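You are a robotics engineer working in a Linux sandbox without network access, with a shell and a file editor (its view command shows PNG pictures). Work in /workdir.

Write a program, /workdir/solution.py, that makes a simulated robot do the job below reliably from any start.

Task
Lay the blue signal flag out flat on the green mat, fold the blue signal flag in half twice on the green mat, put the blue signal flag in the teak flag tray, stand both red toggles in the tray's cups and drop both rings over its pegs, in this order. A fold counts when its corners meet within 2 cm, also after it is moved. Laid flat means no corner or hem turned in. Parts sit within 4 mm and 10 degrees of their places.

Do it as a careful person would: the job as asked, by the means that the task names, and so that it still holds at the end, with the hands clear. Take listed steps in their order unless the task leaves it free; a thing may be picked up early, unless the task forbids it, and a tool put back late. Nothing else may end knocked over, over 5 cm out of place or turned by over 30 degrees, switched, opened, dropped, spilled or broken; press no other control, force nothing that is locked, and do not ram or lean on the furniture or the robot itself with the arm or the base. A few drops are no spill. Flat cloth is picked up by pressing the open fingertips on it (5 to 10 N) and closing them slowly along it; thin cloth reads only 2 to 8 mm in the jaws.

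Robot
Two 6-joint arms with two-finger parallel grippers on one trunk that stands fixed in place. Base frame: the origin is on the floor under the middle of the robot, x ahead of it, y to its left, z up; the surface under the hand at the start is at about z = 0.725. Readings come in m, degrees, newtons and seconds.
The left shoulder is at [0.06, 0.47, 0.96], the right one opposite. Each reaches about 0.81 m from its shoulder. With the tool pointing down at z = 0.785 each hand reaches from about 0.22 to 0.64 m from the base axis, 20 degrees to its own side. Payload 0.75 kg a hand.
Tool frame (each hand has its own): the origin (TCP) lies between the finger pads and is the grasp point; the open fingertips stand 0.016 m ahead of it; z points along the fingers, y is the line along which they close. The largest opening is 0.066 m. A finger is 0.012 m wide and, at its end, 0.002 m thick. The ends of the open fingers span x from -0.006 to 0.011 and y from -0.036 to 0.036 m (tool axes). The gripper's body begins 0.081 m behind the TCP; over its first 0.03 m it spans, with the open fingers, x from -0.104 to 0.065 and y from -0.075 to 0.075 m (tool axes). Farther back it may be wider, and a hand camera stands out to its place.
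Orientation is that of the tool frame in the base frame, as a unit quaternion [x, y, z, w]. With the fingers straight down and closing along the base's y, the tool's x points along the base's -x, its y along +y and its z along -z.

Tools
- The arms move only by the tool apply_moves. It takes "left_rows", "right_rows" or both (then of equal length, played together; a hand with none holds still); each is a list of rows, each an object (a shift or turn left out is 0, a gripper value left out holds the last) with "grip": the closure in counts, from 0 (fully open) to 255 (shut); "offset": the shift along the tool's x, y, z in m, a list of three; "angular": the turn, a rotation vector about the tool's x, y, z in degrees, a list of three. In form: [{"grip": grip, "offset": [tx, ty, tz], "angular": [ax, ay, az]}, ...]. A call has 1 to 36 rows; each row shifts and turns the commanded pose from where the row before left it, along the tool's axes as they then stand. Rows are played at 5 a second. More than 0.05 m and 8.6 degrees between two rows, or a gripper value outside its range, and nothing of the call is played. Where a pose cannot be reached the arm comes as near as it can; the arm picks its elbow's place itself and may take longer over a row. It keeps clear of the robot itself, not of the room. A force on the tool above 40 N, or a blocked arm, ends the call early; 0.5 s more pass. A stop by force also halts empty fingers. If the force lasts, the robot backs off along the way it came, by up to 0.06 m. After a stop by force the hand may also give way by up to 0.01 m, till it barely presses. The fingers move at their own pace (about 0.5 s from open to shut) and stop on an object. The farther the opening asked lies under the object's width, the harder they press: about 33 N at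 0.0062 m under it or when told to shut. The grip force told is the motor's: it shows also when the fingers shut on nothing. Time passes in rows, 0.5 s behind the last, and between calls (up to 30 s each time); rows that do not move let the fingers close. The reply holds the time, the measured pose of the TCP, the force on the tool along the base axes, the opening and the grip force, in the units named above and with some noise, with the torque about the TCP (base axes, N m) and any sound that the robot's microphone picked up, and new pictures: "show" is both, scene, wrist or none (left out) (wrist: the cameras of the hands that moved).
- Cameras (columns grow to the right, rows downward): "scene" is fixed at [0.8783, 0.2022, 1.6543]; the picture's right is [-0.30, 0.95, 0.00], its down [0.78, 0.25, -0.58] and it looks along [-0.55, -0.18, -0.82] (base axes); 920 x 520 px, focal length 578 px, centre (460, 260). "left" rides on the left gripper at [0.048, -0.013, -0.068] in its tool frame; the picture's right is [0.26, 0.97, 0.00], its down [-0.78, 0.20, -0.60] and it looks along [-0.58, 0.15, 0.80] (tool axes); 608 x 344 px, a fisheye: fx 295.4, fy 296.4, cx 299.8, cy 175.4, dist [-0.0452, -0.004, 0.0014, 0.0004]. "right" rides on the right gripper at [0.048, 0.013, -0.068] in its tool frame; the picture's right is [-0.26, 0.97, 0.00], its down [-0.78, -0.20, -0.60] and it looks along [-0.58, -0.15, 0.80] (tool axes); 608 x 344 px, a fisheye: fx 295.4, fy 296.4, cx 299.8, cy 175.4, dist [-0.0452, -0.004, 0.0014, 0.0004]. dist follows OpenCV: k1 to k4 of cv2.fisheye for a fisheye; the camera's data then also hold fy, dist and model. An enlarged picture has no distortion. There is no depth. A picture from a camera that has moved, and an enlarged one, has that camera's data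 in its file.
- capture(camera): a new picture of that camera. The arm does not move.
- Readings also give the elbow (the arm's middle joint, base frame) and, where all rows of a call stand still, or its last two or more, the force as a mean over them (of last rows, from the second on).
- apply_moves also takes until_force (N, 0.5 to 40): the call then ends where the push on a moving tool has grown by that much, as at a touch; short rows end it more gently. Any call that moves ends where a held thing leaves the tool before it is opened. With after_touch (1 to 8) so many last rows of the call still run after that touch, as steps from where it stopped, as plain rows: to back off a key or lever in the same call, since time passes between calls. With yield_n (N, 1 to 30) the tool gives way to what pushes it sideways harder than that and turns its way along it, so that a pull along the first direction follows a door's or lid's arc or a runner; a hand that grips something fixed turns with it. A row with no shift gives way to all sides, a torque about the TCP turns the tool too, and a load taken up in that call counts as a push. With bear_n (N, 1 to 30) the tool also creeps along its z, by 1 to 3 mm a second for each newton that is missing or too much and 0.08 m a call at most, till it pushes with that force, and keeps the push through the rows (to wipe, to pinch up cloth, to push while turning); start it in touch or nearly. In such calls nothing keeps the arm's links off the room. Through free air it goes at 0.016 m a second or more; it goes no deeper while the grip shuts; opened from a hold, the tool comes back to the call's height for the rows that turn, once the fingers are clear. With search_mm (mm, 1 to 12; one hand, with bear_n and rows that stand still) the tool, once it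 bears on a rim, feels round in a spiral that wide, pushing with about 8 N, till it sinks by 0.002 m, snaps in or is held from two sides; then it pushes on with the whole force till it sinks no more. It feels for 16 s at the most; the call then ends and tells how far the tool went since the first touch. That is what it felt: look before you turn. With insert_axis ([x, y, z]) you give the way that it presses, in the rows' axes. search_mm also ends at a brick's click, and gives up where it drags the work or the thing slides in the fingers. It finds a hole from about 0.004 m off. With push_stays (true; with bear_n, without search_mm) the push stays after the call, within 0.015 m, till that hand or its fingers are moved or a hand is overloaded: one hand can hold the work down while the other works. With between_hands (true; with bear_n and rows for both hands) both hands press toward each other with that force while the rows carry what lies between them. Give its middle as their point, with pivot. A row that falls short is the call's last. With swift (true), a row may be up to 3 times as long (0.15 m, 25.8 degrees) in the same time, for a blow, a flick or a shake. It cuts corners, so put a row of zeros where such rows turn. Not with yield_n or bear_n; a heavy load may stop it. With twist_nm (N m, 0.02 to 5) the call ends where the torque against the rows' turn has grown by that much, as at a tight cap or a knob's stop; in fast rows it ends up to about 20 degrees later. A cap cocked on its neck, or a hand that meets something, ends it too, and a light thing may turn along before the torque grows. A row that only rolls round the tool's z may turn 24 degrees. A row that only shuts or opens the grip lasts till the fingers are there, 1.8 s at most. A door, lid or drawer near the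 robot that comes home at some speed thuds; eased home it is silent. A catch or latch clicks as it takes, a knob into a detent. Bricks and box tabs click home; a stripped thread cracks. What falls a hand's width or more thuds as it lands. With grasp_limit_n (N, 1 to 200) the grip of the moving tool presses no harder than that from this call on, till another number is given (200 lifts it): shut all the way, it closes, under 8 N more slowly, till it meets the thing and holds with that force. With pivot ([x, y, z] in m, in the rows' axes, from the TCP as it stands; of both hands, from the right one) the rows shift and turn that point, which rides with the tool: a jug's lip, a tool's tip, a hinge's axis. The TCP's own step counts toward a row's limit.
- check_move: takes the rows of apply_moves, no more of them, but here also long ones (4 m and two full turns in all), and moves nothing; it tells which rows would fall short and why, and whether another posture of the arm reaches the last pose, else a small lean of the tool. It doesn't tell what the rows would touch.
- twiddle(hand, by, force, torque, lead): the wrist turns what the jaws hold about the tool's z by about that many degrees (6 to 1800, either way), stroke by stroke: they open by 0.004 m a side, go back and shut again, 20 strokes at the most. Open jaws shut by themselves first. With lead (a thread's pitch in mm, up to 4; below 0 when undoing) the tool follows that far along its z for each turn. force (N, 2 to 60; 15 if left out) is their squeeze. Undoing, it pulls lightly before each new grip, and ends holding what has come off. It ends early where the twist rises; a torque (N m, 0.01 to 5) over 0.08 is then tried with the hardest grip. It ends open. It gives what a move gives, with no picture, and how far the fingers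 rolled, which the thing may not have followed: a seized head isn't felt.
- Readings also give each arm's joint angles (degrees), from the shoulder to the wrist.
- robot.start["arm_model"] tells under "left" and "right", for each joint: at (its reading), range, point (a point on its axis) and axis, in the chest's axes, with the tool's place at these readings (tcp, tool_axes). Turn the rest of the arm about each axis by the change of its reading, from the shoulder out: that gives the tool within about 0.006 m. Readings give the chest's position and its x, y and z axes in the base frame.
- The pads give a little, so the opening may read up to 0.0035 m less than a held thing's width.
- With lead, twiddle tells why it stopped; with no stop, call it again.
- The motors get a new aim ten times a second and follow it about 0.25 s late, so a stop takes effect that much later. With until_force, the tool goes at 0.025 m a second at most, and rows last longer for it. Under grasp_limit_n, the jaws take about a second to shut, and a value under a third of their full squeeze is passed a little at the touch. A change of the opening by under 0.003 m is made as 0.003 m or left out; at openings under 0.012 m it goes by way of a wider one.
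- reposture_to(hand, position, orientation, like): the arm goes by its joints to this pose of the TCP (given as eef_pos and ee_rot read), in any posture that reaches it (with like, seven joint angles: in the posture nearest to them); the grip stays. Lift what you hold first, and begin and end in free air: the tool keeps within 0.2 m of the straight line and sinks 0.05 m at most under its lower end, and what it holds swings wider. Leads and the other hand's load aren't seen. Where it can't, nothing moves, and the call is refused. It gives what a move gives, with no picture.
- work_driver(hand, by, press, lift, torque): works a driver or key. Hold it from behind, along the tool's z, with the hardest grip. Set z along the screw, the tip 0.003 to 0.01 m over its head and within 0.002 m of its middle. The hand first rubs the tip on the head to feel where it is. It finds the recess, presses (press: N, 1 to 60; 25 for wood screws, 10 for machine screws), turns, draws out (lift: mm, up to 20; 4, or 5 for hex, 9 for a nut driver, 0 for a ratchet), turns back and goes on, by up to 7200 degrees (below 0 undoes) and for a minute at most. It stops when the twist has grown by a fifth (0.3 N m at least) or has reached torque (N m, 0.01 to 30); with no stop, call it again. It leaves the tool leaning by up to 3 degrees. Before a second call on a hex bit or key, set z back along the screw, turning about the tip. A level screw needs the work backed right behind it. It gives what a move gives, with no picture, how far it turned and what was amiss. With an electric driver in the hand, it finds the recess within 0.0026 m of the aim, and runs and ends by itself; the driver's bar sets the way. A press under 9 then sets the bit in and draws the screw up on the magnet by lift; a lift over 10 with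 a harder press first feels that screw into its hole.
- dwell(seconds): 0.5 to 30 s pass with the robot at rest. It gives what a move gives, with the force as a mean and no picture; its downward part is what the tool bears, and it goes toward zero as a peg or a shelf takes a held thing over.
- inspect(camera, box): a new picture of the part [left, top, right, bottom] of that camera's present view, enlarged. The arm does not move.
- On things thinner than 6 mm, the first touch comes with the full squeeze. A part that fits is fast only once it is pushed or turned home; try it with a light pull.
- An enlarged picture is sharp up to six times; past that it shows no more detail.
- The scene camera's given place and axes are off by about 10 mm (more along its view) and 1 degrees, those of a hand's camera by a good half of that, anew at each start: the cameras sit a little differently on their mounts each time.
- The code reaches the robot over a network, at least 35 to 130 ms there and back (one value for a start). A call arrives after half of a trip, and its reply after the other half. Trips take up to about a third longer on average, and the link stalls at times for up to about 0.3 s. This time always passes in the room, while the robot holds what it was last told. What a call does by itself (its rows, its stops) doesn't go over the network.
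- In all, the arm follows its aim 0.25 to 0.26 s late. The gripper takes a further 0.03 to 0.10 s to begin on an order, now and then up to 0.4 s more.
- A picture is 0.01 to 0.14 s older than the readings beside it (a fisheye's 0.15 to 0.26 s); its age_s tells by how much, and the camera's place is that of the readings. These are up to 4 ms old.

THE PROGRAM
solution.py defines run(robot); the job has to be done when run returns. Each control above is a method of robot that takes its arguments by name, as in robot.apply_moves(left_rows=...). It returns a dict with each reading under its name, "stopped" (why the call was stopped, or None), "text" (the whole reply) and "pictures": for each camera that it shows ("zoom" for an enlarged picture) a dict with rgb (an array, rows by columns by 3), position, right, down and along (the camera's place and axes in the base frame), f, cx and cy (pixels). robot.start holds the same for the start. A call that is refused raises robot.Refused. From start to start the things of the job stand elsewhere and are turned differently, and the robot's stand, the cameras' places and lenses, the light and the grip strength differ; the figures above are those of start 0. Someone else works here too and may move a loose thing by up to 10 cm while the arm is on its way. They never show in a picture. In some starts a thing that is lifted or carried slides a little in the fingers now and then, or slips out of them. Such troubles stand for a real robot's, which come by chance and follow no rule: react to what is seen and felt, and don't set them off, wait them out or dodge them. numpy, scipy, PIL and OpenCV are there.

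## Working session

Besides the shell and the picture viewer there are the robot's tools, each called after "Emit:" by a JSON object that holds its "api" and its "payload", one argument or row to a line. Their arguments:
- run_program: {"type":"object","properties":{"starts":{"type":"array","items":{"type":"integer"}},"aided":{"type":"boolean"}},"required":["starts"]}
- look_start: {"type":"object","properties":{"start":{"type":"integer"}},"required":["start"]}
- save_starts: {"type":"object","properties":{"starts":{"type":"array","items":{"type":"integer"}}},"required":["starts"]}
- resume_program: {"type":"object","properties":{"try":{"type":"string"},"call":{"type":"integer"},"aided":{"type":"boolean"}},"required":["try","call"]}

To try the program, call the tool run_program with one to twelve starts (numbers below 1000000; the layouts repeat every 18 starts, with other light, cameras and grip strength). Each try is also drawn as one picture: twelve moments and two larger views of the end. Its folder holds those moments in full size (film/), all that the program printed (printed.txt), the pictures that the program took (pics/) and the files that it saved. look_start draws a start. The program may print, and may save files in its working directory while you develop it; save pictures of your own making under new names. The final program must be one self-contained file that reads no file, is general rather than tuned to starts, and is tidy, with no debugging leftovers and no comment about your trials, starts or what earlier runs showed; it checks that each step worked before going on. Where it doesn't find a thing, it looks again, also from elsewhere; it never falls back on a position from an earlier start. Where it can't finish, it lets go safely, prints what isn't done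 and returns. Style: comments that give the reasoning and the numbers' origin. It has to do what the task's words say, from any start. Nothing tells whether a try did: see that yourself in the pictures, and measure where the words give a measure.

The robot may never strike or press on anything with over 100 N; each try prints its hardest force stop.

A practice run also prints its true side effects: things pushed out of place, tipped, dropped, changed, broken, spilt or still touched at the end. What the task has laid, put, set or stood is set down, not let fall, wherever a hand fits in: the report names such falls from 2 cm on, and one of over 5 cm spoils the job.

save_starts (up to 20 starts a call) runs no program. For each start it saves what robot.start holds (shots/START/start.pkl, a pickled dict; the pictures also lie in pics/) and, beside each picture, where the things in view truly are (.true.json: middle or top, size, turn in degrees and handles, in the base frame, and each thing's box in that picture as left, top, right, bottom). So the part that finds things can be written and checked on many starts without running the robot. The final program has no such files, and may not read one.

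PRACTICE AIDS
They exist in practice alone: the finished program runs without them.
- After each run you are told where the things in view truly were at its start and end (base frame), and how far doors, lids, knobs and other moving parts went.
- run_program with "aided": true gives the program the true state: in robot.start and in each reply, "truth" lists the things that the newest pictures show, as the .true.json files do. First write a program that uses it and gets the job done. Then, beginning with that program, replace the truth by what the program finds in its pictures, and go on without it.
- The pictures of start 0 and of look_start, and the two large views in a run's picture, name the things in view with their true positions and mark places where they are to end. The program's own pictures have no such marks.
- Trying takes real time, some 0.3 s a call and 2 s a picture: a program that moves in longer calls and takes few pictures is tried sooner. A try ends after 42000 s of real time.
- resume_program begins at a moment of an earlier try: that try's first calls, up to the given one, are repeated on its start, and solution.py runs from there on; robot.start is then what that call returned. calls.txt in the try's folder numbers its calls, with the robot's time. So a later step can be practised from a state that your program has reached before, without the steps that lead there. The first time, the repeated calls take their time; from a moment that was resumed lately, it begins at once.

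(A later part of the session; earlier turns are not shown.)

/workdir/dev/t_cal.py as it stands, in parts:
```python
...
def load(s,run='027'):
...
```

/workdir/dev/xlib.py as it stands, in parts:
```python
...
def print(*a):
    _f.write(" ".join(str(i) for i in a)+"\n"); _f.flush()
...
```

```bash
cd /workdir; cat src/45_flag_sight.py src/60_flag.py
```

```text
# ---------------------------------------------------------------- seeing the flag

FLAG = np.array([0.300, 0.378])    # depth and width of the spread flag, measured
HOIST = 0.024                      # width of the white strip along its left hem
# The corners' order: near left, near right, far right, far left.
DIAGONALS = np.array([[-1, 1, 0], [-1, -1, 0], [1, -1, 0], [1, 1, 0]])


class Border:
    """Where the flag ends in a picture: points on the table, with outward normals.

    White is much like the grey table, so it counts as flag only on a given mat.
    """

    def __init__(self, view, middle, half, step, mat=None):
        plan = Plan(view, middle, half, TABLE + 0.001, step)
        rgb = smooth(plan.rgb)
        cloth, green = is_blue(rgb), is_green(rgb)
        if mat is not None and green.any():
            white = ~green & (rgb.min(2) > 0.95 * np.median(rgb[green, 1]))
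            cloth = closed(cloth | white & mat.covers(plan.points, 0.003), 3)
        cloth = sum(blobs(opened(cloth, 1), 3e-4 / step ** 2), np.zeros(cloth.shape))
        p, n = edges(smooth(255 * cloth, 1.5), 20)
        inside, outside = (sample(rgb, p + n * d / step) for d in (0.005, -0.005))
        # Where the black robot lies outside, it only hides the flag.
        free = is_green(outside) | (outside[:, 0] > 0.6 * inside[:, 2])
        self.points = plan.world(p[free]) * [1, 1, 0] + TABLE * UP
        self.normals = np.c_[-n[free], np.zeros(free.sum())]
        self.step = step

    def extreme(self, way):
        return self.points[np.argmax(self.points @ way)] if len(self.points) else None

    def hem(self, start, along, out, length, within):
        """The hem that runs about so from start, as (point, direction), or None."""
        s, d = (self.points - start) @ along, (self.points - start) @ out
        keep = (self.normals @ out > 0.85) & (s > 0.005) & (s < length) & (np.abs(d) < within)
        s, d = s[keep], d[keep]
        if len(s) < 5:
            return None
        # Of all slopes up to 11 degrees, take the line that has most points within 1.5 mm.
        offsets = np.sort(d - np.linspace(-0.2, 0.2, 21)[:, None] * s)
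        votes = np.array([np.searchsorted(o, o + 0.003) - np.arange(len(o)) for o in offsets])
        i, j = np.unravel_index(np.argmax(votes), votes.shape)
        on = np.abs(d - (i - 10) * 0.02 * s - offsets[i, j] - 0.0015) < 0.002
        if on.sum() * self.step < max(0.012, 0.2 * length):
            return None
        s, d = s[on], d[on]
        # A short piece tells little about the slope, which then stays as expected.
        slope = np.mean((s - s.mean()) * d) / (s.var() + 0.008 ** 2)
        return start + (d.mean() - slope * s.mean()) * out, unit(along + slope * out)


class Corner:
    """A corner of the flag, with the directions in which its side hem and cross hem leave it."""

    def __init__(self, point, along, inward):
        self.point, self.along, self.inward = at(point, TABLE), unit(along), unit(inward)

    def spot(self, along, inward, height=0.0):
        return self.point + along * self.along + inward * self.inward + height * UP

    def seen(self, view, within=0.025, lengths=(0.1, 0.1)):
        """This corner as the picture shows it, where the lines of its hems cross; or None.

        A curled tip misleads, so the lines are better than the tip itself.
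        """
        strip = HOIST if self.inward[1] < 0 else 0.0
        border = Border(view, self.spot(0.04, 0.04 + strip), 0.1, 0.0007)
        start = self.spot(0, strip)
        side = border.hem(start, self.along, -self.inward, lengths[0], within)
        cross = border.hem(start, self.inward, -self.along, lengths[1], within)
        if side is None or cross is None:
            return None
        steps = np.linalg.solve(np.c_[side[1], -cross[1]][:2], (cross[0] - side[0])[:2])
        return Corner(side[0] + steps[0] * side[1] - strip * cross[1], side[1], cross[1])

    def upper(self, view):
        """Where an upper layer's corner lies inside this one, as (along, inward), or None.

        The cut edge of a side hem shows as a hairline: pale on blue, and blue on white.
        """
        white = self.inward[1] < 0
        s, d = np.meshgrid(np.arange(-0.004, 0.06, 0.0002),
                           np.arange(-0.004, HOIST - 0.006 if white else 0.022, 0.0002))
        points = self.spot(s[..., None], d[..., None], 0.003)
        rgb = smooth(sample(view.rgb, view.pixels(points)), 0.8)
        r, g, b = channels(rgb)
        tint = (b - r) / b if white else r / b
        ground = cv2.morphologyEx(tint, cv2.MORPH_OPEN, disc(4))
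        if white:
            cloth = (ground < 0.15) & ~is_green(rgb) & (g > 0.5 * np.percentile(g, 90))
        else:
            cloth = (ground < 0.5) & (b > 0.5 * np.percentile(b, 90))
        hair = (tint - ground > 0.045) & ~grown(~closed(cloth, 3), 4)
        lines = [part & hair for part in blobs(grown(hair, 3))]
        lines = [line for line in lines if np.hypot(np.ptp(s[line]), np.ptp(d[line])) > 0.007]
        if not lines:
            return None
        line = np.any(lines, axis=0)
        end = line & (s < s[line].min() + 0.001)
        return np.array([s[end].min(), d[end].mean()])


def corners_from(points):
    """The four corners of a quadrilateral, given as points in the usual order."""
    return [Corner(points[i], points[3 - i] - points[i], points[i ^ 1] - points[i]) for i in range(4)]


def rough_flag(rig, mat):
    """The flag's corners from the scene camera, as its farthest points along the diagonals."""
    border = Border(rig.look(rig.scene), (0.48, 0.0), np.array([0.29, 0.48]), 0.002, mat)
    if len(border.points) < 100:
        return None
    return corners_from([border.extreme(way) for way in DIAGONALS])
# ---------------------------------------------------------------- spreading the flag

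AHEAD, LEFT = np.array([1.0, 0.0, 0.0]), np.array([0.0, 1.0, 0.0])
TUNE = dict()


def choose_place(rig, mat):
    """Where to spread the flag, as (near hem, middle line): on the mat and clear of the board."""
    things = wooden_things(rig.look(rig.scene))
    board = [part[:, 1].min() for part in things if part[:, 1].min() > mat.place[1]]
    clutter = min(board, default=mat.place[1] + MAT[1] / 2) - 0.012
    room = (MAT - FLAG) / 2 - 0.008
    # Both hands reach best near the robot's middle line.
    middle = min(np.clip(0.0, mat.place[1] - room[1], mat.place[1] + room[1]), clutter - FLAG[1] / 2)
    near = mat.place[0] - FLAG[0] / 2
    return np.array([np.clip(0.27, near - room[0], near + room[0]), max(middle, mat.place[1] - room[1])])


def view_sides(rig, corners):
    """Each hand's picture of its side of the flag."""
    hems = {rig.left: (corners[0], corners[3]), rig.right: (corners[1], corners[2])}
    return rig.peer({arm: lookout(arm, (a.spot(0.02, 0.05) + b.spot(0, 0.05)) / 2, 0.28, -arm.side * 100)
                     for arm, (a, b) in hems.items()}, jaws={arm: JAW for arm in hems})


def shortfalls(corners):
    """How much shorter than the flag's own its left, near, right and far hems measure."""
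    points = np.array([corner.point for corner in corners])
    return np.tile(FLAG, 2) - np.linalg.norm(points - np.roll(points, 1, 0), axis=1)


def survey(rig, mat, corners):
    """Look at the flag from both sides: its outermost points, or its corners if it lies flat."""
    views = view_sides(rig, corners)
    dbg('keep', rig, 'sides', *views.values())
    middle = np.mean([c.point for c in corners], axis=0)
    borders = {arm: Border(view, middle + LEFT * arm.side * 0.13, np.array([0.24, 0.16]), 0.001, mat)
               for arm, view in views.items()}
    sides = [rig.left, rig.right, rig.right, rig.left]
    tips = [borders[arm].extreme(way) for arm, way in zip(sides, DIAGONALS)]
    if any(tip is None for tip in tips):
        return None, False
    outer = corners_from(tips)
    # Off the mat the white strip is not told from the table, hence the wide search.
    exact = [corner.seen(views[arm], 0.04, (0.14, 0.08)) for corner, arm in zip(outer, sides)]
    dbg('corners', rig, 'outer', outer)
    dbg('corners', rig, 'exact', exact)
    # A corner that is turned in would leave a gap; one that only curls up moves 12 mm at most.
    whole = all(corner is None or np.linalg.norm(tip - corner.point) < 0.016 or not mat.covers(corner.point, 0.006)
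                for tip, corner in zip(tips, exact))
    best = corners_from([tip if corner is None else corner.point for tip, corner in zip(tips, exact)])
    if whole and np.all(np.abs(shortfalls(best)) < [0.012, 0.02, 0.012, 0.02]):
        return best, True
    return outer, False


def spread(rig, corners, place, station):
    """Press on both side hems and draw them to where they belong.

    The station counts from the near corners, or back from the far ones if it is negative.
    """
    force, goals, ends = 6.0, {}, {}
    pair = corners[:2] if station > 0 else corners[:1:-1]
    # On the left the finger has to stay on the white strip, clear of the pleats.
    for arm, corner, inset in zip(rig.arms, pair, (0.012, 0.02)):
        corner.inward = -arm.side * np.sign(station) * np.cross(UP, corner.along)
        goals[arm] = tips_at(corner.spot(abs(station), inset), attitude(bearing(corner.inward), 15))
    rig.travel(lifted(goals, 0.05), 0.05)
    press(rig, goals, force, {arm: JAW for arm in goals}, 0.004, 0.008)
    for arm, corner in zip(rig.arms, pair):
        inset = (tips_of(arm.pose) - corner.point) @ corner.inward
        # The hands run on by about 6 mm. Taut cloth would rise in a ridge between them.
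        y = place[1] + arm.side * (FLAG[1] / 2 - TUNE.get('slack', 0.0095) - inset)
        ends[arm] = tips_at([place[0] + 0.004 + station % FLAG[0], y, TABLE], attitude(-arm.side * 90, 15))
    drag(rig, ends, force)
    let_up(rig, rig.arms)
    return corners_from([at(place + [FLAG[0] / 2, 0] + way[:2] * FLAG / 2, TABLE) for way in DIAGONALS])


def lay_flat(rig, mat, place):
    """Bring the flag to lie flat at the place, and return its corners."""
    corners = None
    for attempt in range(7):
        flat = False
        if corners:
            corners, flat = survey(rig, mat, corners)
        if not corners:
            rig.travel({arm: resting_place(arm) for arm in rig.arms})
            corners = rough_flag(rig, mat)
            if corners:
                corners, flat = survey(rig, mat, corners)
        dbg('state', rig, f'flat={flat}', [])
        if not corners:
            continue
        middle = np.mean([corner.point for corner in corners], axis=0)[:2]
        if flat and np.abs(middle - place - [FLAG[0] / 2, 0]).max() < 0.02:
            return corners
        left, near, right, far = shortfalls(corners)
        if min(near, far) > 0.04 or flat:
            station = 0.135
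        elif max(left, right) > 0.012:
            # A ruck across the flag comes out when the hem that lies farther off its place is drawn there.
            station = -0.05 if middle[0] < place[0] + FLAG[0] / 2 else 0.05
        else:
            station = 0.07 if near > far else -0.07
        dbg('log', 'station', station, mm(shortfalls(corners)))
        corners = spread(rig, corners, place, station)
    raise Trouble("the flag does not lie flat")


def view_layers(rig, corners):
    """Measure these corners of the doubled flag; returns them, and where the upper ones lie inside."""
    views = rig.peer({arm: tips_at(c.spot(0.015, 0.0, 0.062), attitude(bearing(c.inward), 12))
                      for arm, c in corners.items()}, 0.05, jaws={arm: JAW for arm in corners})
    seen, gaps = {}, {}
    for arm, corner in corners.items():
        seen[arm] = corner = corner.seen(views[arm], lengths=(0.08, 0.07))
        dbg('keep', rig, 'layers', views[arm])
        if corner is None:
            return None, None
        zoom = rig.close_up(arm, views[arm], [corner.spot(s, d) for s in (-0.01, 0.06) for d in (-0.01, 0.03)])
        dbg('keep', rig, 'layersz', zoom)
        gaps[arm] = corner.upper(zoom)
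        dbg('upper', rig, arm, corner, gaps[arm])
    return seen, gaps


def even_hems(rig, corners):
    """Where the upper corner has fallen short, draw the two layers together between the fingertips."""
    for attempt in range(3):
        corners, gaps = view_layers(rig, corners)
        if corners is None:
            raise Trouble("the corners of the first fold are not where they were laid")
        short = {arm: gap for arm, gap in gaps.items() if gap is not None and gap[0] > 0.009}
        if not short or attempt == 2:
            return corners, gaps
        goals, stages = {}, {}
        count = int(np.ceil(min(max(gap[0] for gap in short.values()), 0.03) / 0.009))
        for arm, gap in short.items():
            corner, opening = corners[arm], np.clip(gap[0] + 0.017, 0.03, 0.06)
            T = tips_at(corner.spot(0.002 + opening / 2, gap[1] + 0.010), attitude(bearing(corner.inward)))
            goals[arm] = dipped(T, -corner.along, 0.0005, opening)
            stages[arm] = [[opening - min(gap[0] - 0.002, 0.03) * i / count] for i in range(count + 1)]
        press(rig, goals, 8.0, {arm: stages[arm][0][0] for arm in goals}, 0.0015, 0.018)
        stroke(rig, goals, 8.0, stages)
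        let_up(rig, list(goals))
        dbg('state', rig, 'micro', list(goals))
```

```bash
cd /workdir; cat dev/ycommon.py dev/y10.py dev/devtools.py src/50_tray.py
```

```text
def intool(rig, tag, arm, ids):
    C = true_corners(rig)
    log('   T', tag, *[f"{i}:{mm(apply(inverse(arm.pose), C[i]) - [0, 0, TIP])}" for i in ids])

def pairs(rig, tag):
    rig.look(rig.scene) if not rig.reply.get('truth') else None
    C = true_corners(rig); f = truth(rig)[0]
    log(f"P {tag:7s} t{rig.reply['t']:.0f} L short/in/z", mm([C[0,0]-C[3,0], C[0,1]-C[3,1]]), mm(C[[0,3],2]-TABLE), 'R', mm([C[1,0]-C[2,0], C[2,1]-C[1,1]]), mm(C[[1,2],2]-TABLE), 'at', mm(C[0,:2]), mm(C[1,:2]), f['lies_open'], f['top_z'])

def fold1(rig, corners, place, final):
    arms = left, right = rig.arms
    o, goals = TUNE['open1'], {}
    for arm, a, b in ((left, 0, 3), (right, 1, 2)):
        along = unit(corners[b].point - corners[a].point); inward = -arm.side * np.cross(UP, along)
        goals[arm] = tips_at((corners[a].point + corners[b].point) / 2 + inward * 0.016 + along * TUNE['bias'], attitude(bearing(inward), 5))
    rig.travel(lifted(goals, 0.04), 0.05, jaws={a: o for a in arms})
    press(rig, goals, TUNE['f1'], {a: o for a in arms}, 0.0012, 0.01); pinch(rig, goals, TUNE['f1'], o)
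    rig.look(rig.scene); C = true_corners(rig)
    log('PINCH', *[f"{a.name[0]} w{a.width*1000:.1f} aim {mm(tips_of(a.pose)-tips_of(goals[a]))} d {mm([tips_of(a.pose)[0]-C[i,0], C[3-i,0]-tips_of(a.pose)[0]])}" for i, a in enumerate(arms)])
    if min(a.width for a in arms) < 0.0005: raise Trouble('no pinch')
    span = min(np.linalg.norm(tips_of(left.pose) - tips_of(right.pose)) + 0.003, FLAG[1] - 0.034)
    l = (FLAG[0] - o) / 2; D = l + TUNE['run']; e = final + 0.03
    def hands(x, h, tilt):
        return {a: tips_at([x, place[1] + a.side * span / 2, TABLE + h], tilted(attitude(-a.side * 90, 5), -AHEAD, tilt)) for a in arms}
    def path(P): return {a: [p[a] for p in P] for a in arms}
    x0 = np.mean([tips_of(a.pose)[0] for a in arms])
    rig.run({a: [a.joints] for a in arms}, push={a: -UP for a in arms})
    rig.move(path([lifted({a: a.pose for a in arms}, 0.03), hands(x0, l + 0.03, 0), hands(e + D, l + 0.03, 25)]), 0.12, rest=3)
    P = [hands(e + D * (1 - s), h, t) for s, h, t in ((0.38, l - 0.005, 22), (0.745, 0.51 * l, 18), (0.89, 0.33 * l, 14), (0.97, 0.025, 10), (1, 0.014, 6))]
    rig.run({a: a.line(p, [1] * len(p)) for a, p in path(P).items()}, swift=True, free=False)
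    log('   plat', mm([platform_gap(a.pose) for a in arms]), rig.reply['stopped'] or '')
    end = hands(final, 0.006, -22)
    rig.move(end, 0.06)
    rig.hold(arms, 2, jaws={a: 0.014 for a in arms})
    rig.move({a: shifted(T, -T[:3, 2] * 0.04) for a, T in end.items()}, 0.08, show='wrist'); pairs(rig, 'free')
    return {a: Corner([final + l - 0.011, place[1] + a.side * FLAG[1] / 2], -AHEAD, -a.side * LEFT) for a in arms}

def shape(rig, tag):
    C = true_corners(rig); f = truth(rig)[0]; D = np.linalg.norm(C[:, None] - C, axis=2) * 1000; m = C.mean(0) * [1, 1, 0] + TABLE * UP
    log(f"Q {tag:7s} t{rig.reply['t']:.0f} MAX {D.max():.0f} at {mm(m[:2])} {mm(C - m)} open {f['lies_open']} top {f['top_z']}".replace(', ', ','), *[f"w{a.width*1000:.1f}" for a in rig.arms], (rig.reply['stopped'] or '')[:60])

def least(values, good):
    for v in values:
        if good(v): break
    return v

def aimed(rig, arm, T, force, opening, clear):
    aim = T
    for attempt in range(3):
        press(rig, {arm: aim}, force, {arm: opening}, 0.0012, clear)
        miss = (tips_of(arm.pose) - tips_of(T)) * [1, 1, 0]; log('   miss', arm.name[0], (miss[:2] * 1000).round(1))
        if attempt == 2 or (abs(miss[1]) < 0.0025 and abs(miss[0]) < 0.005): return
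        aim = shifted(aim, -0.6 * miss); rig.run({arm: [arm.joints] * 2}, push={arm: -UP}); rig.move({arm: shifted(arm.pose, UP * 0.015)}, 0.04)

def fold2(rig, mat, arm):
    other = rig.left if arm is rig.right else rig.right; s = arm.side; o = TUNE['o2']
    C = true_corners(rig); y = C[:, 1].mean(); hem = at([C[:, 0].mean(), y], TABLE); yaw = bearing(C[0] + C[3] - C[1] - C[2]) - 90
    v = rig.peer({arm: lookout(arm, hem - AHEAD * 0.06, 0.3, 0, -10), other: resting_place(other)}, jaws={a: JAW for a in rig.arms})[arm]; dbg('keep', rig, 'roll', v)
    spot = hem - heading(yaw) * TUNE['back'] + LEFT * TUNE['ybias']
    L = least(range(0, 30, 2), lambda l: arm.stretch(tips_at(spot + UP * 0.05, attitude(yaw, l))) < REACH - 0.005)
    N = tips_at(spot, attitude(yaw, L))
    if TUNE['pre'] is not None:
        M = tips_at(hem - heading(yaw) * 0.108, attitude(yaw, 10)); o1 = 0.05
        rig.travel({arm: shifted(M, UP * 0.05)}, 0.05, jaws={arm: o1})
        aimed(rig, arm, M, 9.0, o1, 0.022); pinch(rig, {arm: M}, 9.0, o1)
        rig.run({arm: [arm.joints]}, push={arm: -UP}); M = arm.pose
        if TUNE['pre']: rig.move({arm: [shifted(M, UP * TUNE['pre']), shifted(M, UP * 0.012)]}, 0.06)
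        else: rig.move({arm: shifted(M, UP * 0.008)}, 0.06)
        rig.hold([arm], 2, jaws={arm: 0.03}); rig.move({arm: shifted(M, UP * 0.06)}, 0.1, jaws={arm: o}, show='wrist'); shape(rig, 'pre')
        N = shifted(N, AHEAD * (true_corners(rig)[:, 0].mean() - hem[0]))
    rig.travel({arm: shifted(N, UP * 0.06)}, 0.05, jaws={arm: o}); dbg('wrist', rig, 'over', arm)
    aimed(rig, arm, N, TUNE['f2'], o, 0.022)
    pinch(rig, {arm: N}, TUNE['f2'], o); rig.hold([arm], 1, show='both'); dbg('wrist', rig, 'shut', arm); shape(rig, 'near')
    if arm.width < 0.0005: raise Trouble('no near pinch')
    l = (FLAG[1] - o) / 2; D = l + TUNE['run2']; x0, y0 = tips_of(arm.pose)[:2]; turned = -s * TUNE['turn']
    yend = mat.place[1] - 0.085 if s > 0 else -0.13; ystart = yend + D + 0.025; x1 = min(mat.place[0] - 0.03, 0.40)
    def pose(x, y, h, yaw, tilt, lean=0):
        make = lambda t: tips_at([x, y, TABLE + h], tilted(attitude(yaw, lean), -LEFT, tilt - s * t))
        return make(least(range(0, 50, 2), lambda t: arm.stretch(make(t)) < REACH - 0.01))
    rig.run({arm: [arm.joints]}, push={arm: -UP})
    rig.move({arm: [pose(x0, y0, 0.02, yaw, 0, L), pose(x0, y0, 0.09, yaw, 0, L)]}, 0.08, rest=1, show='both'); shape(rig, 'half'); snap2(rig, 'half', [x0, y0])
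    rig.move({arm: [pose(x0, y0, 0.15, yaw, 0, L / 2), pose(x0, y0, l + 0.045, yaw, 0)]}, 0.08, rest=3, show='both'); shape(rig, 'hang')
    if turned: rig.move({arm: [pose(x1, y0 + s * 0.06, l + 0.045, turned * u, 0) for u in (0.33, 0.67, 1)]}, 0.1)
    rig.move({arm: pose(x1, ystart, l + 0.035, turned, 30)}, 0.12, rest=4, show='both'); shape(rig, 'ready')
    P = [pose(x1, ystart - D * u, h, turned, t) for u, h, t in ((0.38, l - 0.005, 22), (0.745, 0.51 * l, 8), (0.89, 0.33 * l, 0), (0.97, 0.028, -6), (1, 0.016, -10))]
    rig.run({arm: arm.line(P, [1] * len(P))}, swift=True, free=False)
    end = pose(x1, yend, 0.008, turned, -22)
    rig.move({arm: end}, 0.06, show='both'); shape(rig, 'laid')
    rig.hold([arm], 2, jaws={arm: 0.016})
    rig.move({arm: shifted(end, -end[:3, 2] * 0.05)}, 0.08)
    c = at([x1, yend + 0.08], TABLE); arm = rig.right
    v = rig.peer({arm: lookout(arm, c, 0.28, 0, -10), rig.left: resting_place(rig.left)}, jaws={arm: JAW})[arm]; shape(rig, 'FOLD2'); log('   grip', mm(tips_of(end)[:2]), 'lean', L)
    dbg('keep', rig, 'FOLD2z', rig.close_up(arm, v, [c + [x, y, 0] for x in (-0.12, 0.12) for y in (-0.13, 0.13)]))
    return at([x1, yend - 0.018], TABLE)

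def square(rig, apex, pin, over, tag):
    C = true_corners(rig); K = at(C.mean(0), TABLE); left, right = rig.arms; o = TUNE['ov']
    a, b = -LEFT, AHEAD; bis = unit(a + b); R = attitude(bearing(bis), 8)
    def vee(point): return tips_at(point + bis * (o / 2 - 0.0035), R)
    outer = K + a * ((C - K) @ a).min() + b * ((C - K) @ b).min(); inner = K + a * ((C - K) @ a).max() + b * ((C - K) @ b).max()
    S, E = vee(outer - bis * 0.015), vee(K + bis * ((inner - K) @ bis + over))
    goals = {left: shifted(S, UP * 0.03)}; p = at([apex[0] + 0.05, apex[1] + 0.03], TABLE)
    pinned = lambda l: tips_at(p, tilted(attitude(-50, -21), -heading(right.outward(p)), l)); P = pinned(least(range(6, 44, 2), lambda l: right.stretch(shifted(pinned(l), UP * 0.06)) < REACH - 0.01))
    goals[right] = shifted(P, UP * 0.05) if pin else resting_place(right)
    log('   gap', mm(hand_gap(E, goals[right])), 'plat', mm(platform_gap(S)))
    rig.travel(goals, 0.06, jaws={left: o, right: 0.003 if pin else JAW})
    if pin: press(rig, {right: P}, 5.0, {right: 0.003}, 0.004, 0.025)
    press(rig, {left: S}, 3.0, {left: o}, 0.003, 0.006); stroke(rig, {left: S}, 3.0, {left: [[o]]})
    drag(rig, {left: E}, 3.0, 0.025); rig.hold([left], 1, show='both'); shape(rig, tag + 'in'); dbg('wrist', rig, tag, left)
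    log('   vee', mm((tips_of(left.pose) - bis * (o / 2 - 0.0035) - true_corners(rig).mean(0))[:2]))
    rig.move({left: [shifted(left.pose, -bis * 0.012 + UP * 0.002), shifted(left.pose, -bis * 0.02 + UP * 0.05)]}, 0.06)
    if pin: let_up(rig, [right])
    rig.hold([left], 1, show='both'); shape(rig, tag)

def stow(rig, keeper, apex):
    arm = rig.right; o = 0.056; tray = keeper.tray; spot = apex + LEFT * (o / 2 - 0.012)
    lean = least(range(0, 40, 2), lambda l: arm.stretch(tips_at(spot + UP * 0.05 + LEFT * o / 2, attitude(0, l))) < REACH - 0.005)
    T = dipped(tips_at(spot, attitude(0, lean)), -LEFT, 0.0007, o)
    rig.travel({arm: shifted(T, UP * 0.06)}, 0.06, jaws={arm: o})
    press(rig, {arm: T}, 6.0, {arm: o}, 0.002, 0.03); stroke(rig, {arm: T}, 6.0, {arm: [[o]]}); dbg('wrist', rig, '3down', arm)
    E = tips_at(tips_of(arm.pose) + LEFT * (o - 0.005) / 2, T[:3, :3])
    rig.move({arm: E}, 0.016, push={arm: -6.0 * UP}, jaws={arm: 0}, rest=2, show='wrist'); shape(rig, 'scooped'); dbg('wrist', rig, '3shut', arm)
    rig.run({arm: [arm.joints]}, push={arm: -UP}); h = TUNE['carry']
    def hand(left, height, tilt):
        return tips_at(tray.world(Tray.INSIDE * [1, 0, 0] + [0, left, height]), tilted(attitude(tray.yaw, 0), -tray.pose[:3, 1], tilt))
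    rig.move({arm: [shifted(E, UP * 0.03 - LEFT * 0.01), hand(0.16, h, 20), hand(0.06, max(0.055, h * 0.7), 20), hand(-0.07, 0.035, 5), hand(-0.07, 0.016, 0)]}, 0.1, show='wrist'); shape(rig, 'in')
    rig.hold([arm], 2, jaws={arm: 0.024})
    v = rig.peer({arm: lookout(arm, tray.world([-0.03, 0, 0]), 0.28, tray.yaw, -5)}, jaws={arm: JAW})[arm]; dbg('keep', rig, 'TRAY', v); shape(rig, 'TRAY')

def snap2(rig, tag, c):
    if 'sv' not in DEV: DEV['sv'] = rig.look(rig.scene)
    dbg('keep', rig, tag, rig.close_up(rig.scene, DEV['sv'], [[c[0] + x, c[1] + y, TABLE + z] for x in (-0.1, 0.1) for y in (-0.18, 0.18) for z in (0, 0.2)]))

@guarded
def run(robot):
    rig,mat=begin(robot); k=ORDER.index(START)
    TUNE.update(open1=0.044,f1=9.0,run=0.1,bias=0.0035,o2=0.065,back=[0.075,0.058][k//3%2],pre=[None,0,0.05][k%3],f2=10.0,run2=0.08,turn=180,ybias=0,carry=0.07,ov=[0.05,0.064][k//6])
    log('mode',*[f'{a}={b}' for a,b in TUNE.items()][4:])
    keeper=TrayKeeper(rig)
    if rig.reply['t']<1:
        rig.travel({arm: resting_place(arm) for arm in rig.arms})
        place=choose_place(rig,mat)
        keeper.find(); keeper.make_room(0.32,place[1]-FLAG[1]/2-0.012)
        corners=lay_flat(rig,mat,place)
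        ends=fold1(rig,corners,place,0.33)
    pairs(rig,'FOLD1')
    if np.ptp(true_corners(rig)[:,0])>0.04: raise Trouble('fold 1')
    apex=fold2(rig,mat,rig.right if mat.place[1]<0.02 else rig.left)
    if np.ptp(true_corners(rig),axis=0).max()<0.075:
        square(rig,apex,False,0.012,'SQ1'); apex=at(true_corners(rig).mean(0)+[0.06,-0.172,0],TABLE)
        square(rig,apex,True,0.012,'SQ2'); c=apex+LEFT*0.08; arm=rig.right
        v = rig.peer({arm: lookout(arm, c, 0.28, 0, -10), rig.left: resting_place(rig.left)}, jaws={arm: JAW})[arm]
        dbg('keep', rig, 'SQz', rig.close_up(arm, v, [c + [x, y, 0] for x in (-0.12, 0.12) for y in (-0.13, 0.13)]))
ORDER=[216,217,218,219,220,221,222,223,224,228,230,232]
import pickle, os, time, traceback
np.set_printoptions(suppress=True,linewidth=200,precision=4)
_f=open("log.txt","w")
def log(*a):
    _f.write(" ".join(str(i) for i in a)+"\n"); _f.flush()
def thing(r,name): return [t for t in r.get('truth',[]) if t['name']==name]
def logflag(rig,tag=''):
    f=thing(rig.reply,'blue signal flag')
    if f: f=f[0]; log('   flag',tag,f['own_corners'],'open',f['lies_open'],'top',f['top_z'])
    return f
def logarm(rig,tag,goals=None):
    for a in goals or rig.arms:
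        log(f"{tag:9s}{a.name[0]} t{rig.reply['t']:.1f} tip",tips_of(a.pose).round(4),'err',((tips_of(a.pose)-tips_of(goals[a]))*1000).round(1) if goals else '','F',a.force,'w',a.width,rig.reply[a.name+'_grasp_force'],rig.reply['stopped'] or '')
def save_cal(rig,mat,name='cal.pkl'):
    pickle.dump(dict(bal=[c.balance for c in [rig.scene]+rig.arms],fingers=[a.fingers for a in rig.arms],mat=mat.place,scene=rig.scene.mount,arms={a.name:(a.offsets,a.mount,a.command,a.grip) for a in rig.arms}),open(name,'wb'))
def load_cal(rig,name,cmd=False):
    d=pickle.load(open(name,'rb')); rig.scene.mount=d['scene']
    for c,b in zip([rig.scene]+rig.arms,d['bal']): c.balance=b
    for a,f in zip(rig.arms,d['fingers']): a.fingers=f
    for a in rig.arms:
        a.offsets,a.mount=d['arms'][a.name][:2]
        if cmd: a.command,a.grip=d['arms'][a.name][2:]
    return Mat(*d['mat'])

_n=[0]
def snap(rig,tag,c=(0.42,0.02),half=0.26,z=TABLE):
    P=rig.scene_view.pixels(np.array([[c[0]+a*half*0.8,c[1]+b*half,z] for a in(-1,1) for b in(-1,1)]))
    v=rig.look(rig.scene,np.r_[np.maximum(P.min(0),0),np.minimum(P.max(0),[919,519])])
    keep(v,tag); return v
def keep(v,tag):
    _n[0]+=1; cv2.imwrite(f's{_n[0]:02d}_{tag}.jpg',np.clip(v.rgb[...,::-1],0,255).astype(np.uint8))
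START=int(os.getcwd().split('start')[-1].split('_')[0])
VIEWS=[]; DEV=dict(off=np.zeros(2))
def pack(v): return dict(rgb=np.clip(v.rgb,0,255).astype(np.uint8),focal=v.focal,centre=v.centre,dist=v.dist,pose=v.pose,who=v.owner.name,tool=getattr(v.owner,'pose',None),width=getattr(v.owner,'width',None))
def mm(x): return (np.asarray(x)*1000).round().astype(int).tolist()
def truth(rig,name='blue signal flag'):
    if rig.reply.get('truth'): DEV['truth']=rig.reply['truth']
    return [t for t in DEV.get('truth',[]) if t['name']==name]
def true_corners(rig):
    f=truth(rig); return np.array(f[0]['own_corners'])+np.r_[DEV['off'],0] if f else None
def dbg(kind,*a):
    if kind=='log': return log('  ',*a)
    if kind=='reach':
        e=np.linalg.norm(tips_of(a[0].chain(a[2])[0])-tips_of(a[1]))
        if e>0.002: log('   UNREACHED',a[0].name,mm(e),mm(tips_of(a[1])),np.degrees(a[2]).round())
        return
    rig=a[0]; t=f"t{rig.reply['t']:.0f}"
    if kind=='state':
        C=true_corners(rig); s=''
        if C is not None:
            f=truth(rig)[0]; D=np.linalg.norm(C[:,None]-C,axis=2)*1000
            s=f"C {mm(C-UP*TABLE)} d03 {D[0,3]:.0f} d12 {D[1,2]:.0f} MAX {D.max():.0f} open {f['lies_open']} top {f['top_z']}".replace(', ',',')
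        log(f"S {a[1]:8s}",t,*[f"{x.name[0]}{mm(tips_of(x.pose)-UP*TABLE)}w{x.width*1000:.1f}".replace(', ',',') for x in a[2]],s,(rig.reply['stopped'] or '')[:50])
    elif kind=='stroke': log('     stroke',*[f"{x.name[0]} {np.degrees(np.arcsin(x.pose[2,1])-a[2][x]):.2f} z{(tips_of(x.pose)[2]-TABLE)*1000:.1f} F{x.force[2]:.0f} w{x.width*1000:.1f} |" for x in a[1]],(rig.reply['stopped'] or '')[:50])
    elif kind=='keep':
        truth(rig)
        for v in a[2:]: keep(v,a[1]+v.owner.name[0]); VIEWS.append((a[1],pack(v),DEV.get('truth'),DEV['off']))
    elif kind=='zoom': dbg('keep',rig,a[1],rig.look(a[2],(120,0,480,220)))
    elif kind=='wrist': dbg('keep',rig,a[1],rig.look(a[2]))
    elif kind=='corners':
        C=true_corners(rig)
        log('   V',a[1],*[None if c is None else mm((c.point-(0 if C is None else C[i]))[:2]) for i,c in enumerate(a[2])])
    elif kind=='upper':
        C=true_corners(rig); arm,c,g=a[1:]; i=0 if c.inward[1]<0 else 1
        log('   V upper',arm.name[0],None if g is None else mm(g),'' if C is None else f"true {mm([(C[3-i]-c.point)@c.along,(C[3-i]-c.point)@c.inward])} corner err {mm((c.point-C[i])[:2])}")
    elif kind=='tray':
        T=truth(rig,'teak flag tray'); log('   V tray',t,mm(a[1].place[:2]),round(a[1].yaw,1),'' if not T else f"err {mm(a[1].place[:2]-T[0]['centre'][:2]-DEV['off'])} {a[1].yaw-T[0]['yaw']-90:.1f}")
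    elif kind=='arm': x=a[2]; log(f"   A {a[1]:8s}",t,x.name[0],((tips_of(x.pose)-UP*TABLE)*1000).round(1),f"w{x.width*1000:.1f}",'F',x.force,(rig.reply['stopped'] or '')[:60],*a[3:])
    elif kind in globals(): globals()[kind](*a)
def begin(robot):
    """fresh start or resumed try"""
    path=f'/workdir/dev/cal/{START}.pkl'
    if robot.start['t']>1:
        s0=pickle.load(open('/workdir/shots/0/start.pkl','rb'))
        for k in ('arm_model','chest axes','chest position'): robot.start.setdefault(k,s0[k])
    rig=Rig(robot)
    if os.path.exists(path) and (robot.start['t']>1 or DEV.get('cached',True)):
        mat=load_cal(rig,path)
        for x in rig.arms: x.grip=255*(1-x.width/JAW)
    else:
        mat=calibrate(rig); save_cal(rig,mat)
    import json
    T=json.load(open(f'/workdir/shots/{START%18}/pics/000_scene.true.json'))['things']
    DEV['off']=mat.place[:2]-[t for t in T if t['name']=='green mat'][0]['top'][:2]
    return rig,mat
def guarded(f):
    def run(robot):
        try: f(robot)
        except Trouble as e: log('TROUBLE',e); print('TROUBLE',e)
        except Exception: log(traceback.format_exc()); print('CRASH')
        finally: pickle.dump(VIEWS,open('views.pkl','wb'))
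    return run
# ---------------------------------------------------------------- moving the tray

def resting_place(arm):
    """Out of the other hand's way and out of the scene camera's view of the mat."""
    return tips_at([0.29, arm.side * 0.36, TABLE + 0.16], attitude(0, 0))


def lookout(arm, target, distance, yaw, lean=0.0):
    """The pose from which the hand camera sees the target just clear of the fingertips."""
    sight = unit([-0.30, arm.side * 0.12, 0.95])
    for tilt in range(0, 40, 3):
        R = tilted(attitude(yaw, lean), -heading(arm.outward(target)), tilt)
        T = frame(R, target - R @ (sight * distance + [0.048, -arm.side * 0.013, -0.068]))
        if arm.stretch(T) < REACH - 0.02:
            break
    return T


class TrayKeeper:
    """Knows where the tray is, slides it aside for the work and brings it back afterwards."""

    def __init__(self, rig):
        self.rig, self.tray = rig, None
        self.moved = np.zeros(3)       # by the robot; what others do to it is theirs to answer for

    def find(self, closely=True):
        """Look for the tray afresh, and refine what the scene camera shows by the right hand's."""
        rig, arm = self.rig, self.rig.right
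        scene = rig.look(rig.scene)
        tray = rough_tray(scene) or self.tray
        if tray is None or closely:
            places = [(0.4, -0.33), (0.4, -0.45)] if tray is None else [tray.world([-0.03, 0, 0])] * 2
            for place, yaw in zip(places, (0, 60)):
                view = rig.peer({arm: lookout(arm, at(place, TABLE), 0.3, yaw, -5)}, jaws={arm: JAW})[arm]
                dbg('keep', rig, 'tray', view)
                guess = tray or rough_tray(view)
                found = guess and (guess.seen([scene, view]) or guess.seen([view]))
                if found:
                    break
            else:
                raise Trouble("the tray is not to be found")
            tray = found
        self.tray = tray
        dbg('tray', rig, tray)
        return tray

    def slide(self, change):
        """Take the tray by its right wall and change its place (x, y, turn) by so much."""
        rig, arm = self.rig, self.rig.right
        for _ in range(3):
            before = self.tray
            grasps = [tips_at(tray.world([0.02, -0.122, 0.016]), attitude(tray.yaw))
                      for tray in (before, Tray(before.place + change))]
            rig.travel({arm: shifted(grasps[0], UP * 0.03)}, jaws={arm: 0.03})
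            rig.move({arm: grasps[0]}, 0.06)
            rig.hold([arm], 3, jaws={arm: 0})
            dbg('arm', rig, 'wall', arm)
            # The wall is 6 mm thick.
            if arm.width > 0.002:
                rig.move({arm: grasps[1]}, 0.07)
            dbg('arm', rig, 'slid', arm)
            rig.hold([arm], 2, jaws={arm: 0.024})
            self.tray = Tray(before.place + change)
            done = self.find().place - before.place
            self.moved, change = self.moved + done, change - done
            if np.linalg.norm(change[:2]) < 0.018 and abs(change[2]) < np.radians(12):
                return
        raise Trouble("the tray does not slide as it should")

    def make_room(self, near, right):
        """Clear the flag's place, given by its near and right hems, and the way to the pegs."""
        corners = self.tray.world(Tray.BODY)
        rim = np.linspace(corners[:, None], corners[None], 12).reshape(-1, 3)
        # Beside the near corners the tilted right hand needs 75 mm, elsewhere 30 mm do.
        gaps = np.where(rim[:, 0] < near + 0.13, 0.075, 0.03)
        aside = min(0.0, np.min(right - gaps - rim[:, 1]))
        # Over a peg the hand camera has to stay 25 mm clear of the robot's platform.
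        sockets = self.tray.world(np.vstack([Tray.CUPS, Tray.PEGS]))
        ahead = max(0.0, PLATFORM[0] + 0.088 - sockets[:, 0].min())
        if np.hypot(ahead, aside) > 0.008:
            self.slide(np.array([ahead, aside - 0.005 * (aside < 0), 0.0]))

    def put_back(self):
        if np.linalg.norm(self.moved[:2]) > 0.025 or abs(self.moved[2]) > np.radians(15):
            self.find()
            self.slide(-self.moved)
```

```bash
cd /workdir; for s in 216 217 218 219 220 221 222 223 224 228 230 232; do d=runs/037_start$s; echo "== $s $(grep -h '^mode' $d/log.txt)"; grep -h -E '^P FOLD1|^Q (hang|laid|FOLD2)' $d/log.txt | cut -c1-150; done
```

```text
== 216 mode o2=0.065 back=0.075 pre=None f2=10.0 run2=0.08 turn=180 ybias=0 carry=0.07 ov=0.05
P FOLD1   t63 L short/in/z [6, 3] [3, 11] R [-6, 3] [0, 0] at [454, 185] [443, -194] 0.48 0.739
Q hang    t88 MAX 77 at [454,4] [[-5,7,44],[-7,-6,51],[23,-32,80],[-10,32,54]] open 0.09 top 0.947 w66.1 w3.2 
Q laid    t100 MAX 53 at [313,17] [[3,12,0],[-1,7,1],[-27,-15,0],[25,-5,0]] open 0.23 top 0.759 w66.1 w2.8 
Q FOLD2   t108 MAX 53 at [313,17] [[3,12,0],[-1,6,1],[-27,-14,0],[25,-5,0]] open 0.24 top 0.767 w66.1 w64.0 
== 217 mode o2=0.065 back=0.075 pre=0 f2=10.0 run2=0.08 turn=180 ybias=0 carry=0.07 ov=0.05
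P FOLD1   t68 L short/in/z [1, 7] [3, 14] R [7, -2] [0, 0] at [444, 177] [443, -202] 0.45 0.742
Q hang    t120 MAX 50 at [391,-14] [[2,5,33],[-5,-8,42],[0,-24,49],[4,26,45]] open 0.08 top 0.946 w66.1 w2.2 
Q laid    t132 MAX 30 at [362,29] [[-6,12,0],[11,5,2],[-1,2,2],[-3,-19,0]] open 0.2 top 0.76 w66.1 w2.2 
Q FOLD2   t141 MAX 30 at [361,29] [[-6,12,0],[11,5,2],[-1,2,2],[-4,-19,0]] open 0.21 top 0.752 w66.1 w64.4 
== 218 mode o2=0.065 back=0.075 pre=0.05 f2=10.0 run2=0.08 turn=180 ybias=0 carry=0.07 ov=0.05
P FOLD1   t61 L short/in/z [5, 4] [3, 12] R [-4, 1] [0, 0] at [446, 212] [444, -167] 0.46 0.745
Q hang    t102 MAX 85 at [382,36] [[-19,11,40],[14,-9,53],[24,-38,53],[-20,35,56]] open 0.1 top 0.957 w2.5 w66.0 
Q laid    t113 MAX 31 at [360,129] [[16,3,0],[-8,2,0],[-15,5,0],[8,-10,0]] open 0.21 top 0.757 w2.2 w66.0 
Q FOLD2   t122 MAX 31 at [358,136] [[16,3,0],[-8,2,0],[-15,5,0],[8,-10,0]] open 0.22 top 0.752 w16.0 w66.0 
== 219 mode o2=0.065 back=0.058 pre=None f2=10.0 run2=0.08 turn=180 ybias=0 carry=0.07 ov=0.05
P FOLD1   t60 L short/in/z [-1, 4] [3, 12] R [-5, 2] [0, 0] at [451, 173] [441, -205] 0.47 0.743
Q hang    t84 MAX 84 at [450,2] [[-8,13,43],[2,-1,59],[13,-47,65],[-7,34,61]] open 0.1 top 0.949 w65.7 w2.5 
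Q laid    t96 MAX 54 at [312,2] [[14,19,0],[-7,10,0],[-18,7,0],[11,-35,0]] open 0.22 top 0.767 w65.7 w1.9 
Q FOLD2   t106 MAX 55 at [312,2] [[14,19,0],[-7,10,0],[-17,6,0],[11,-36,0]] open 0.23 top 0.766 w65.7 w66.0 
== 220 mode o2=0.065 back=0.058 pre=0 f2=10.0 run2=0.08 turn=180 ybias=0 carry=0.07 ov=0.05
P FOLD1   t61 L short/in/z [7, 4] [3, 11] R [-5, 5] [0, 0] at [454, 173] [439, -206] 0.48 0.743
Q hang    t120 MAX 54 at [412,-17] [[-2,6,55],[-4,4,47],[18,-27,60],[-12,18,62]] open 0.07 top 0.948 w66.0 w2.7 
Q laid    t132 MAX 24 at [334,17] [[5,1,0],[5,8,0],[-16,-3,0],[6,-7,0]] open 0.21 top 0.766 w66.0 w2.5 
Q FOLD2   t142 MAX 23 at [334,18] [[5,1,0],[5,8,0],[-16,-2,0],[7,-8,0]] open 0.22 top 0.767 w66.0 w66.0 
== 221 mode o2=0.065 back=0.058 pre=0.05 f2=10.0 run2=0.08 turn=180 ybias=0 carry=0.07 ov=0.05
P FOLD1   t56 L short/in/z [-96, -1] [0, 12] R [-240, 14] [19, 0] at [327, 220] [295, -147] 0.65 0.758
== 222 mode o2=0.065 back=0.075 pre=None f2=10.0 run2=0.08 turn=180 ybias=0 carry=0.07 ov=0.064
P FOLD1   t72 L short/in/z [1, 18] [4, 11] R [-8, 2] [0, 0] at [441, 171] [440, -208] 0.45 0.748
Q hang    t103 MAX 55 at [425,-10] [[6,13,43],[-3,-6,35],[10,-25,37],[-11,17,66]] open 0.11 top 0.956 w65.7 w2.3 
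Q laid    t115 MAX 29 at [334,28] [[0,-2,0],[4,10,0],[-11,7,0],[8,-15,0]] open 0.21 top 0.766 w65.7 w2.3 
Q FOLD2   t128 MAX 30 at [334,29] [[0,-2,0],[4,11,0],[-11,8,0],[8,-16,0]] open 0.22 top 0.757 w65.7 w64.6 
== 223 mode o2=0.065 back=0.075 pre=0 f2=10.0 run2=0.08 turn=180 ybias=0 carry=0.07 ov=0.064
P FOLD1   t61 L short/in/z [4, 10] [3, 16] R [10, -1] [0, 1] at [440, 209] [450, -168] 0.45 0.745
Q hang    t100 MAX 112 at [402,28] [[-16,22,45],[19,-8,66],[21,-57,78],[-25,42,55]] open 0.1 top 0.956 w2.8 w66.0 
Q laid    t111 MAX 30 at [308,96] [[-4,9,0],[-5,8,1],[-3,1,2],[13,-16,0]] open 0.18 top 0.763 w2.4 w66.0 
Q FOLD2   t120 MAX 31 at [304,106] [[-4,9,0],[-6,7,1],[-3,1,2],[13,-17,0]] open 0.19 top 0.768 w16.4 w66.0 
== 224 mode o2=0.065 back=0.075 pre=0.05 f2=10.0 run2=0.08 turn=180 ybias=0 carry=0.07 ov=0.064
P FOLD1   t70 L short/in/z [4, 10] [3, 11] R [-1, 2] [0, 1] at [448, 174] [441, -205] 0.46 0.741
Q hang    t114 MAX 59 at [406,-20] [[-10,7,51],[10,0,59],[16,-28,64],[-17,21,60]] open 0.08 top 0.953 w66.0 w2.2 
Q laid    t126 MAX 48 at [310,2] [[-3,5,0],[-3,12,0],[-5,14,0],[10,-32,0]] open 0.19 top 0.762 w66.0 w2.2 
Q FOLD2   t135 MAX 48 at [309,0] [[-3,5,0],[-3,13,0],[-6,14,3],[11,-31,0]] open 0.2 top 0.758 w66.0 w64.3 
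== 228 mode o2=0.065 back=0.058 pre=None f2=10.0 run2=0.08 turn=180 ybias=0 carry=0.07 ov=0.064
P FOLD1   t70 L short/in/z [7, 6] [4, 11] R [0, 1] [0, 1] at [451, 261] [448, -118] 0.47 0.743
Q hang    t96 MAX 58 at [453,77] [[-6,0,44],[4,-1,43],[11,-27,54],[-9,27,55]] open 0.08 top 0.947 w2.4 w66.0 
Q laid    t107 MAX 18 at [330,170] [[9,3,0],[-4,5,0],[-9,0,1],[4,-8,0]] open 0.21 top 0.759 w1.6 w66.0 
Q FOLD2   t120 MAX 17 at [332,176] [[9,2,0],[-4,5,0],[-8,1,0],[4,-8,0]] open 0.21 top 0.762 w16.4 w66.0 
== 230 mode o2=0.065 back=0.058 pre=0 f2=10.0 run2=0.08 turn=180 ybias=0 carry=0.07 ov=0.064
P FOLD1   t61 L short/in/z [-6, 6] [3, 13] R [-20, -17] [0, 0] at [437, 131] [418, -231] 0.43 0.74
Q hang    t114 MAX 42 at [404,-40] [[-7,1,59],[-7,-4,77],[15,-18,60],[-3,19,70]] open 0.07 top 0.958 w66.0 w2.0 
Q laid    t126 MAX 29 at [347,11] [[7,2,0],[6,-10,2],[-13,12,0],[-1,-6,0]] open 0.19 top 0.766 w66.0 w2.0 
Q FOLD2   t135 MAX 28 at [345,12] [[8,3,0],[7,-8,1],[-13,11,0],[-1,-5,0]] open 0.22 top 0.761 w66.0 w65.8 
== 232 mode o2=0.065 back=0.058 pre=0.05 f2=10.0 run2=0.08 turn=180 ybias=0 carry=0.07 ov=0.064
P FOLD1   t57 L short/in/z [-6, 7] [3, 13] R [-1, -2] [0, 0] at [448, 263] [439, -115] 0.47 0.741
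Q hang    t100 MAX 65 at [416,90] [[-2,1,61],[-5,-3,64],[11,-31,65],[-5,32,72]] open 0.09 top 0.971 w2.2 w65.9 
Q laid    t112 MAX 19 at [311,147] [[0,-2,0],[5,7,0],[-2,6,0],[-4,-10,0]] open 0.17 top 0.783 w2.2 w65.9 
Q FOLD2   t120 MAX 18 at [311,149] [[0,-3,0],[4,6,0],[-1,6,0],[-4,-10,0]] open 0.21 top 0.758 w16.3 w65.9 
```

```bash
cd /workdir; ls -t dev/*.py | head -50 | tr '\n' ' '; echo; ls runs | sed 's/_start.*//' | sort | uniq -c | awk '{printf "%s:%s ", $2,$1}'; echo; for r in 026 027 028 029 030 031 032 033 034 035 036; do echo "== $r"; cat runs/${r}_start*/log.txt 2>/dev/null | grep -E '^(Q|S) ' | awk '{print $2}' | sort | uniq -c | awk '{printf "%s:%s ", $2,$1}'; echo; done; python3 - <<'E'
import json
T=json.load(open('/workdir/shots/0/pics/000_scene.true.json'))['things']
for t in T:
    if 'flag' in t['name'] and 'toggle' not in t['name']: print(t)
E
```

```text
dev/sol.py dev/y10.py dev/dry6.py dev/y9.py dev/y8.py dev/y7.py dev/y6.py dev/ycommon.py dev/y5.py dev/y4_old.py dev/y4.py dev/devtools.py dev/lint.py dev/y3.py dev/y2.py dev/t_cal.py dev/t_side.py dev/y1.py dev/t_hair.py dev/t_corner.py dev/t_tray.py dev/build.py dev/meas.py dev/xc3.py dev/x18.py dev/x17.py dev/x16.py dev/xc2.py dev/x15.py dev/xcommon.py dev/x14.py dev/x13.py dev/x12.py dev/x11.py dev/x10.py dev/fake.py dev/an12.py dev/x9.py dev/x8.py dev/x7.py dev/plan2.py dev/beam.py dev/x6.py dev/col.py dev/carve.py dev/x5.py dev/stiff2.py dev/layouts.py dev/x4.py dev/x3.py 
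002:1 003:4 004:6 005:1 006:12 007:12 008:3 009:12 010:12 011:12 012:12 013:12 014:12 015:12 016:12 017:12 018:1 019:1 020:12 021:12 022:1 023:1 024:1 025:1 026:1 027:12 029:12 030:12 031:12 032:12 033:12 034:12 035:12 036:12 037:12 
== 026

== 027
1arc:11 1free:5 1laid:5 1shut:8 2arc:4 2drag:2 2free:2 2in:2 2laid:2 2ruck:2 2shut:2 3in:1 3shut:2 FLAT:6 FOLD1:3 FOLD2:2 TRAY:1 flat=False:22 flat=True:6 micro:3 open:7 
== 028

== 029
1arc:20 1free:5 1in:7 1laid:5 1shut:7 2arc:6 2drag:3 2in:4 2low:6 2shut:4 3in:3 3shut:3 FOLD1:5 FOLD2:3 TRAY:3 flat=False:24 flat=True:5 open:8 ruck:10 ruckfree:10 
== 030
2drag:4 2laid:4 3in:1 3shut:3 FOLD2:4 PAT:4 TRAY:1 flat=False:13 flat=True:12 hang:7 
== 031
2drag:9 2laid:9 2open:9 FOLD2:9 PAT:9 flat=False:14 flat=True:12 hang:12 
== 032
2at72:11 2drag:11 2laid:11 2open:11 FOLD2:11 flat=False:13 flat=True:12 hang:12 
== 033
FOLD2:10 TRAY:5 flat=False:19 flat=True:11 half:10 hang:10 in:5 laid:10 pinched:10 scooped:5 
== 034
FOLD2:7 TRAY:3 flat=False:12 flat=True:12 half:7 hang:7 in:3 laid:7 near:12 pinched:8 scooped:3 
== 035
FOLD2:12 flat=False:13 flat=True:12 half:12 hang:12 laid:12 near:12 ready:12 
== 036
FOLD2:12 TRAY:5 flat=False:13 flat=True:12 half:12 hang:12 in:5 laid:12 near:12 ready:12 scooped:5 
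{'name': 'blue signal flag', 'centre': [0.416, 0.02, 0.732], 'corners': [[0.566, 0.097, 0.725], [0.277, 0.141, 0.725], [0.268, -0.113, 0.736], [0.568, -0.105, 0.725]], 'top_z': 0.755, 'own_corners': [[0.277, 0.141, 0.725], [0.268, -0.113, 0.736], [0.568, -0.105, 0.725], [0.572, 0.09, 0.727]], 'lies_open': 0.63, 'box': [342, 249, 524, 425]}
{'name': 'teak flag tray inside', 'top': [0.408, -0.359, 0.731], 'size': [0.238, 0.223], 'yaw': -66.0}
{'name': 'teak flag tray', 'centre': [0.385, -0.369, 0.741], 'size': [0.25, 0.285, 0.032], 'yaw': -66.0, 'tilt': 0, 'foot_top_z': [0.725, 0.757], 'box': [172, 203, 323, 335]}
```

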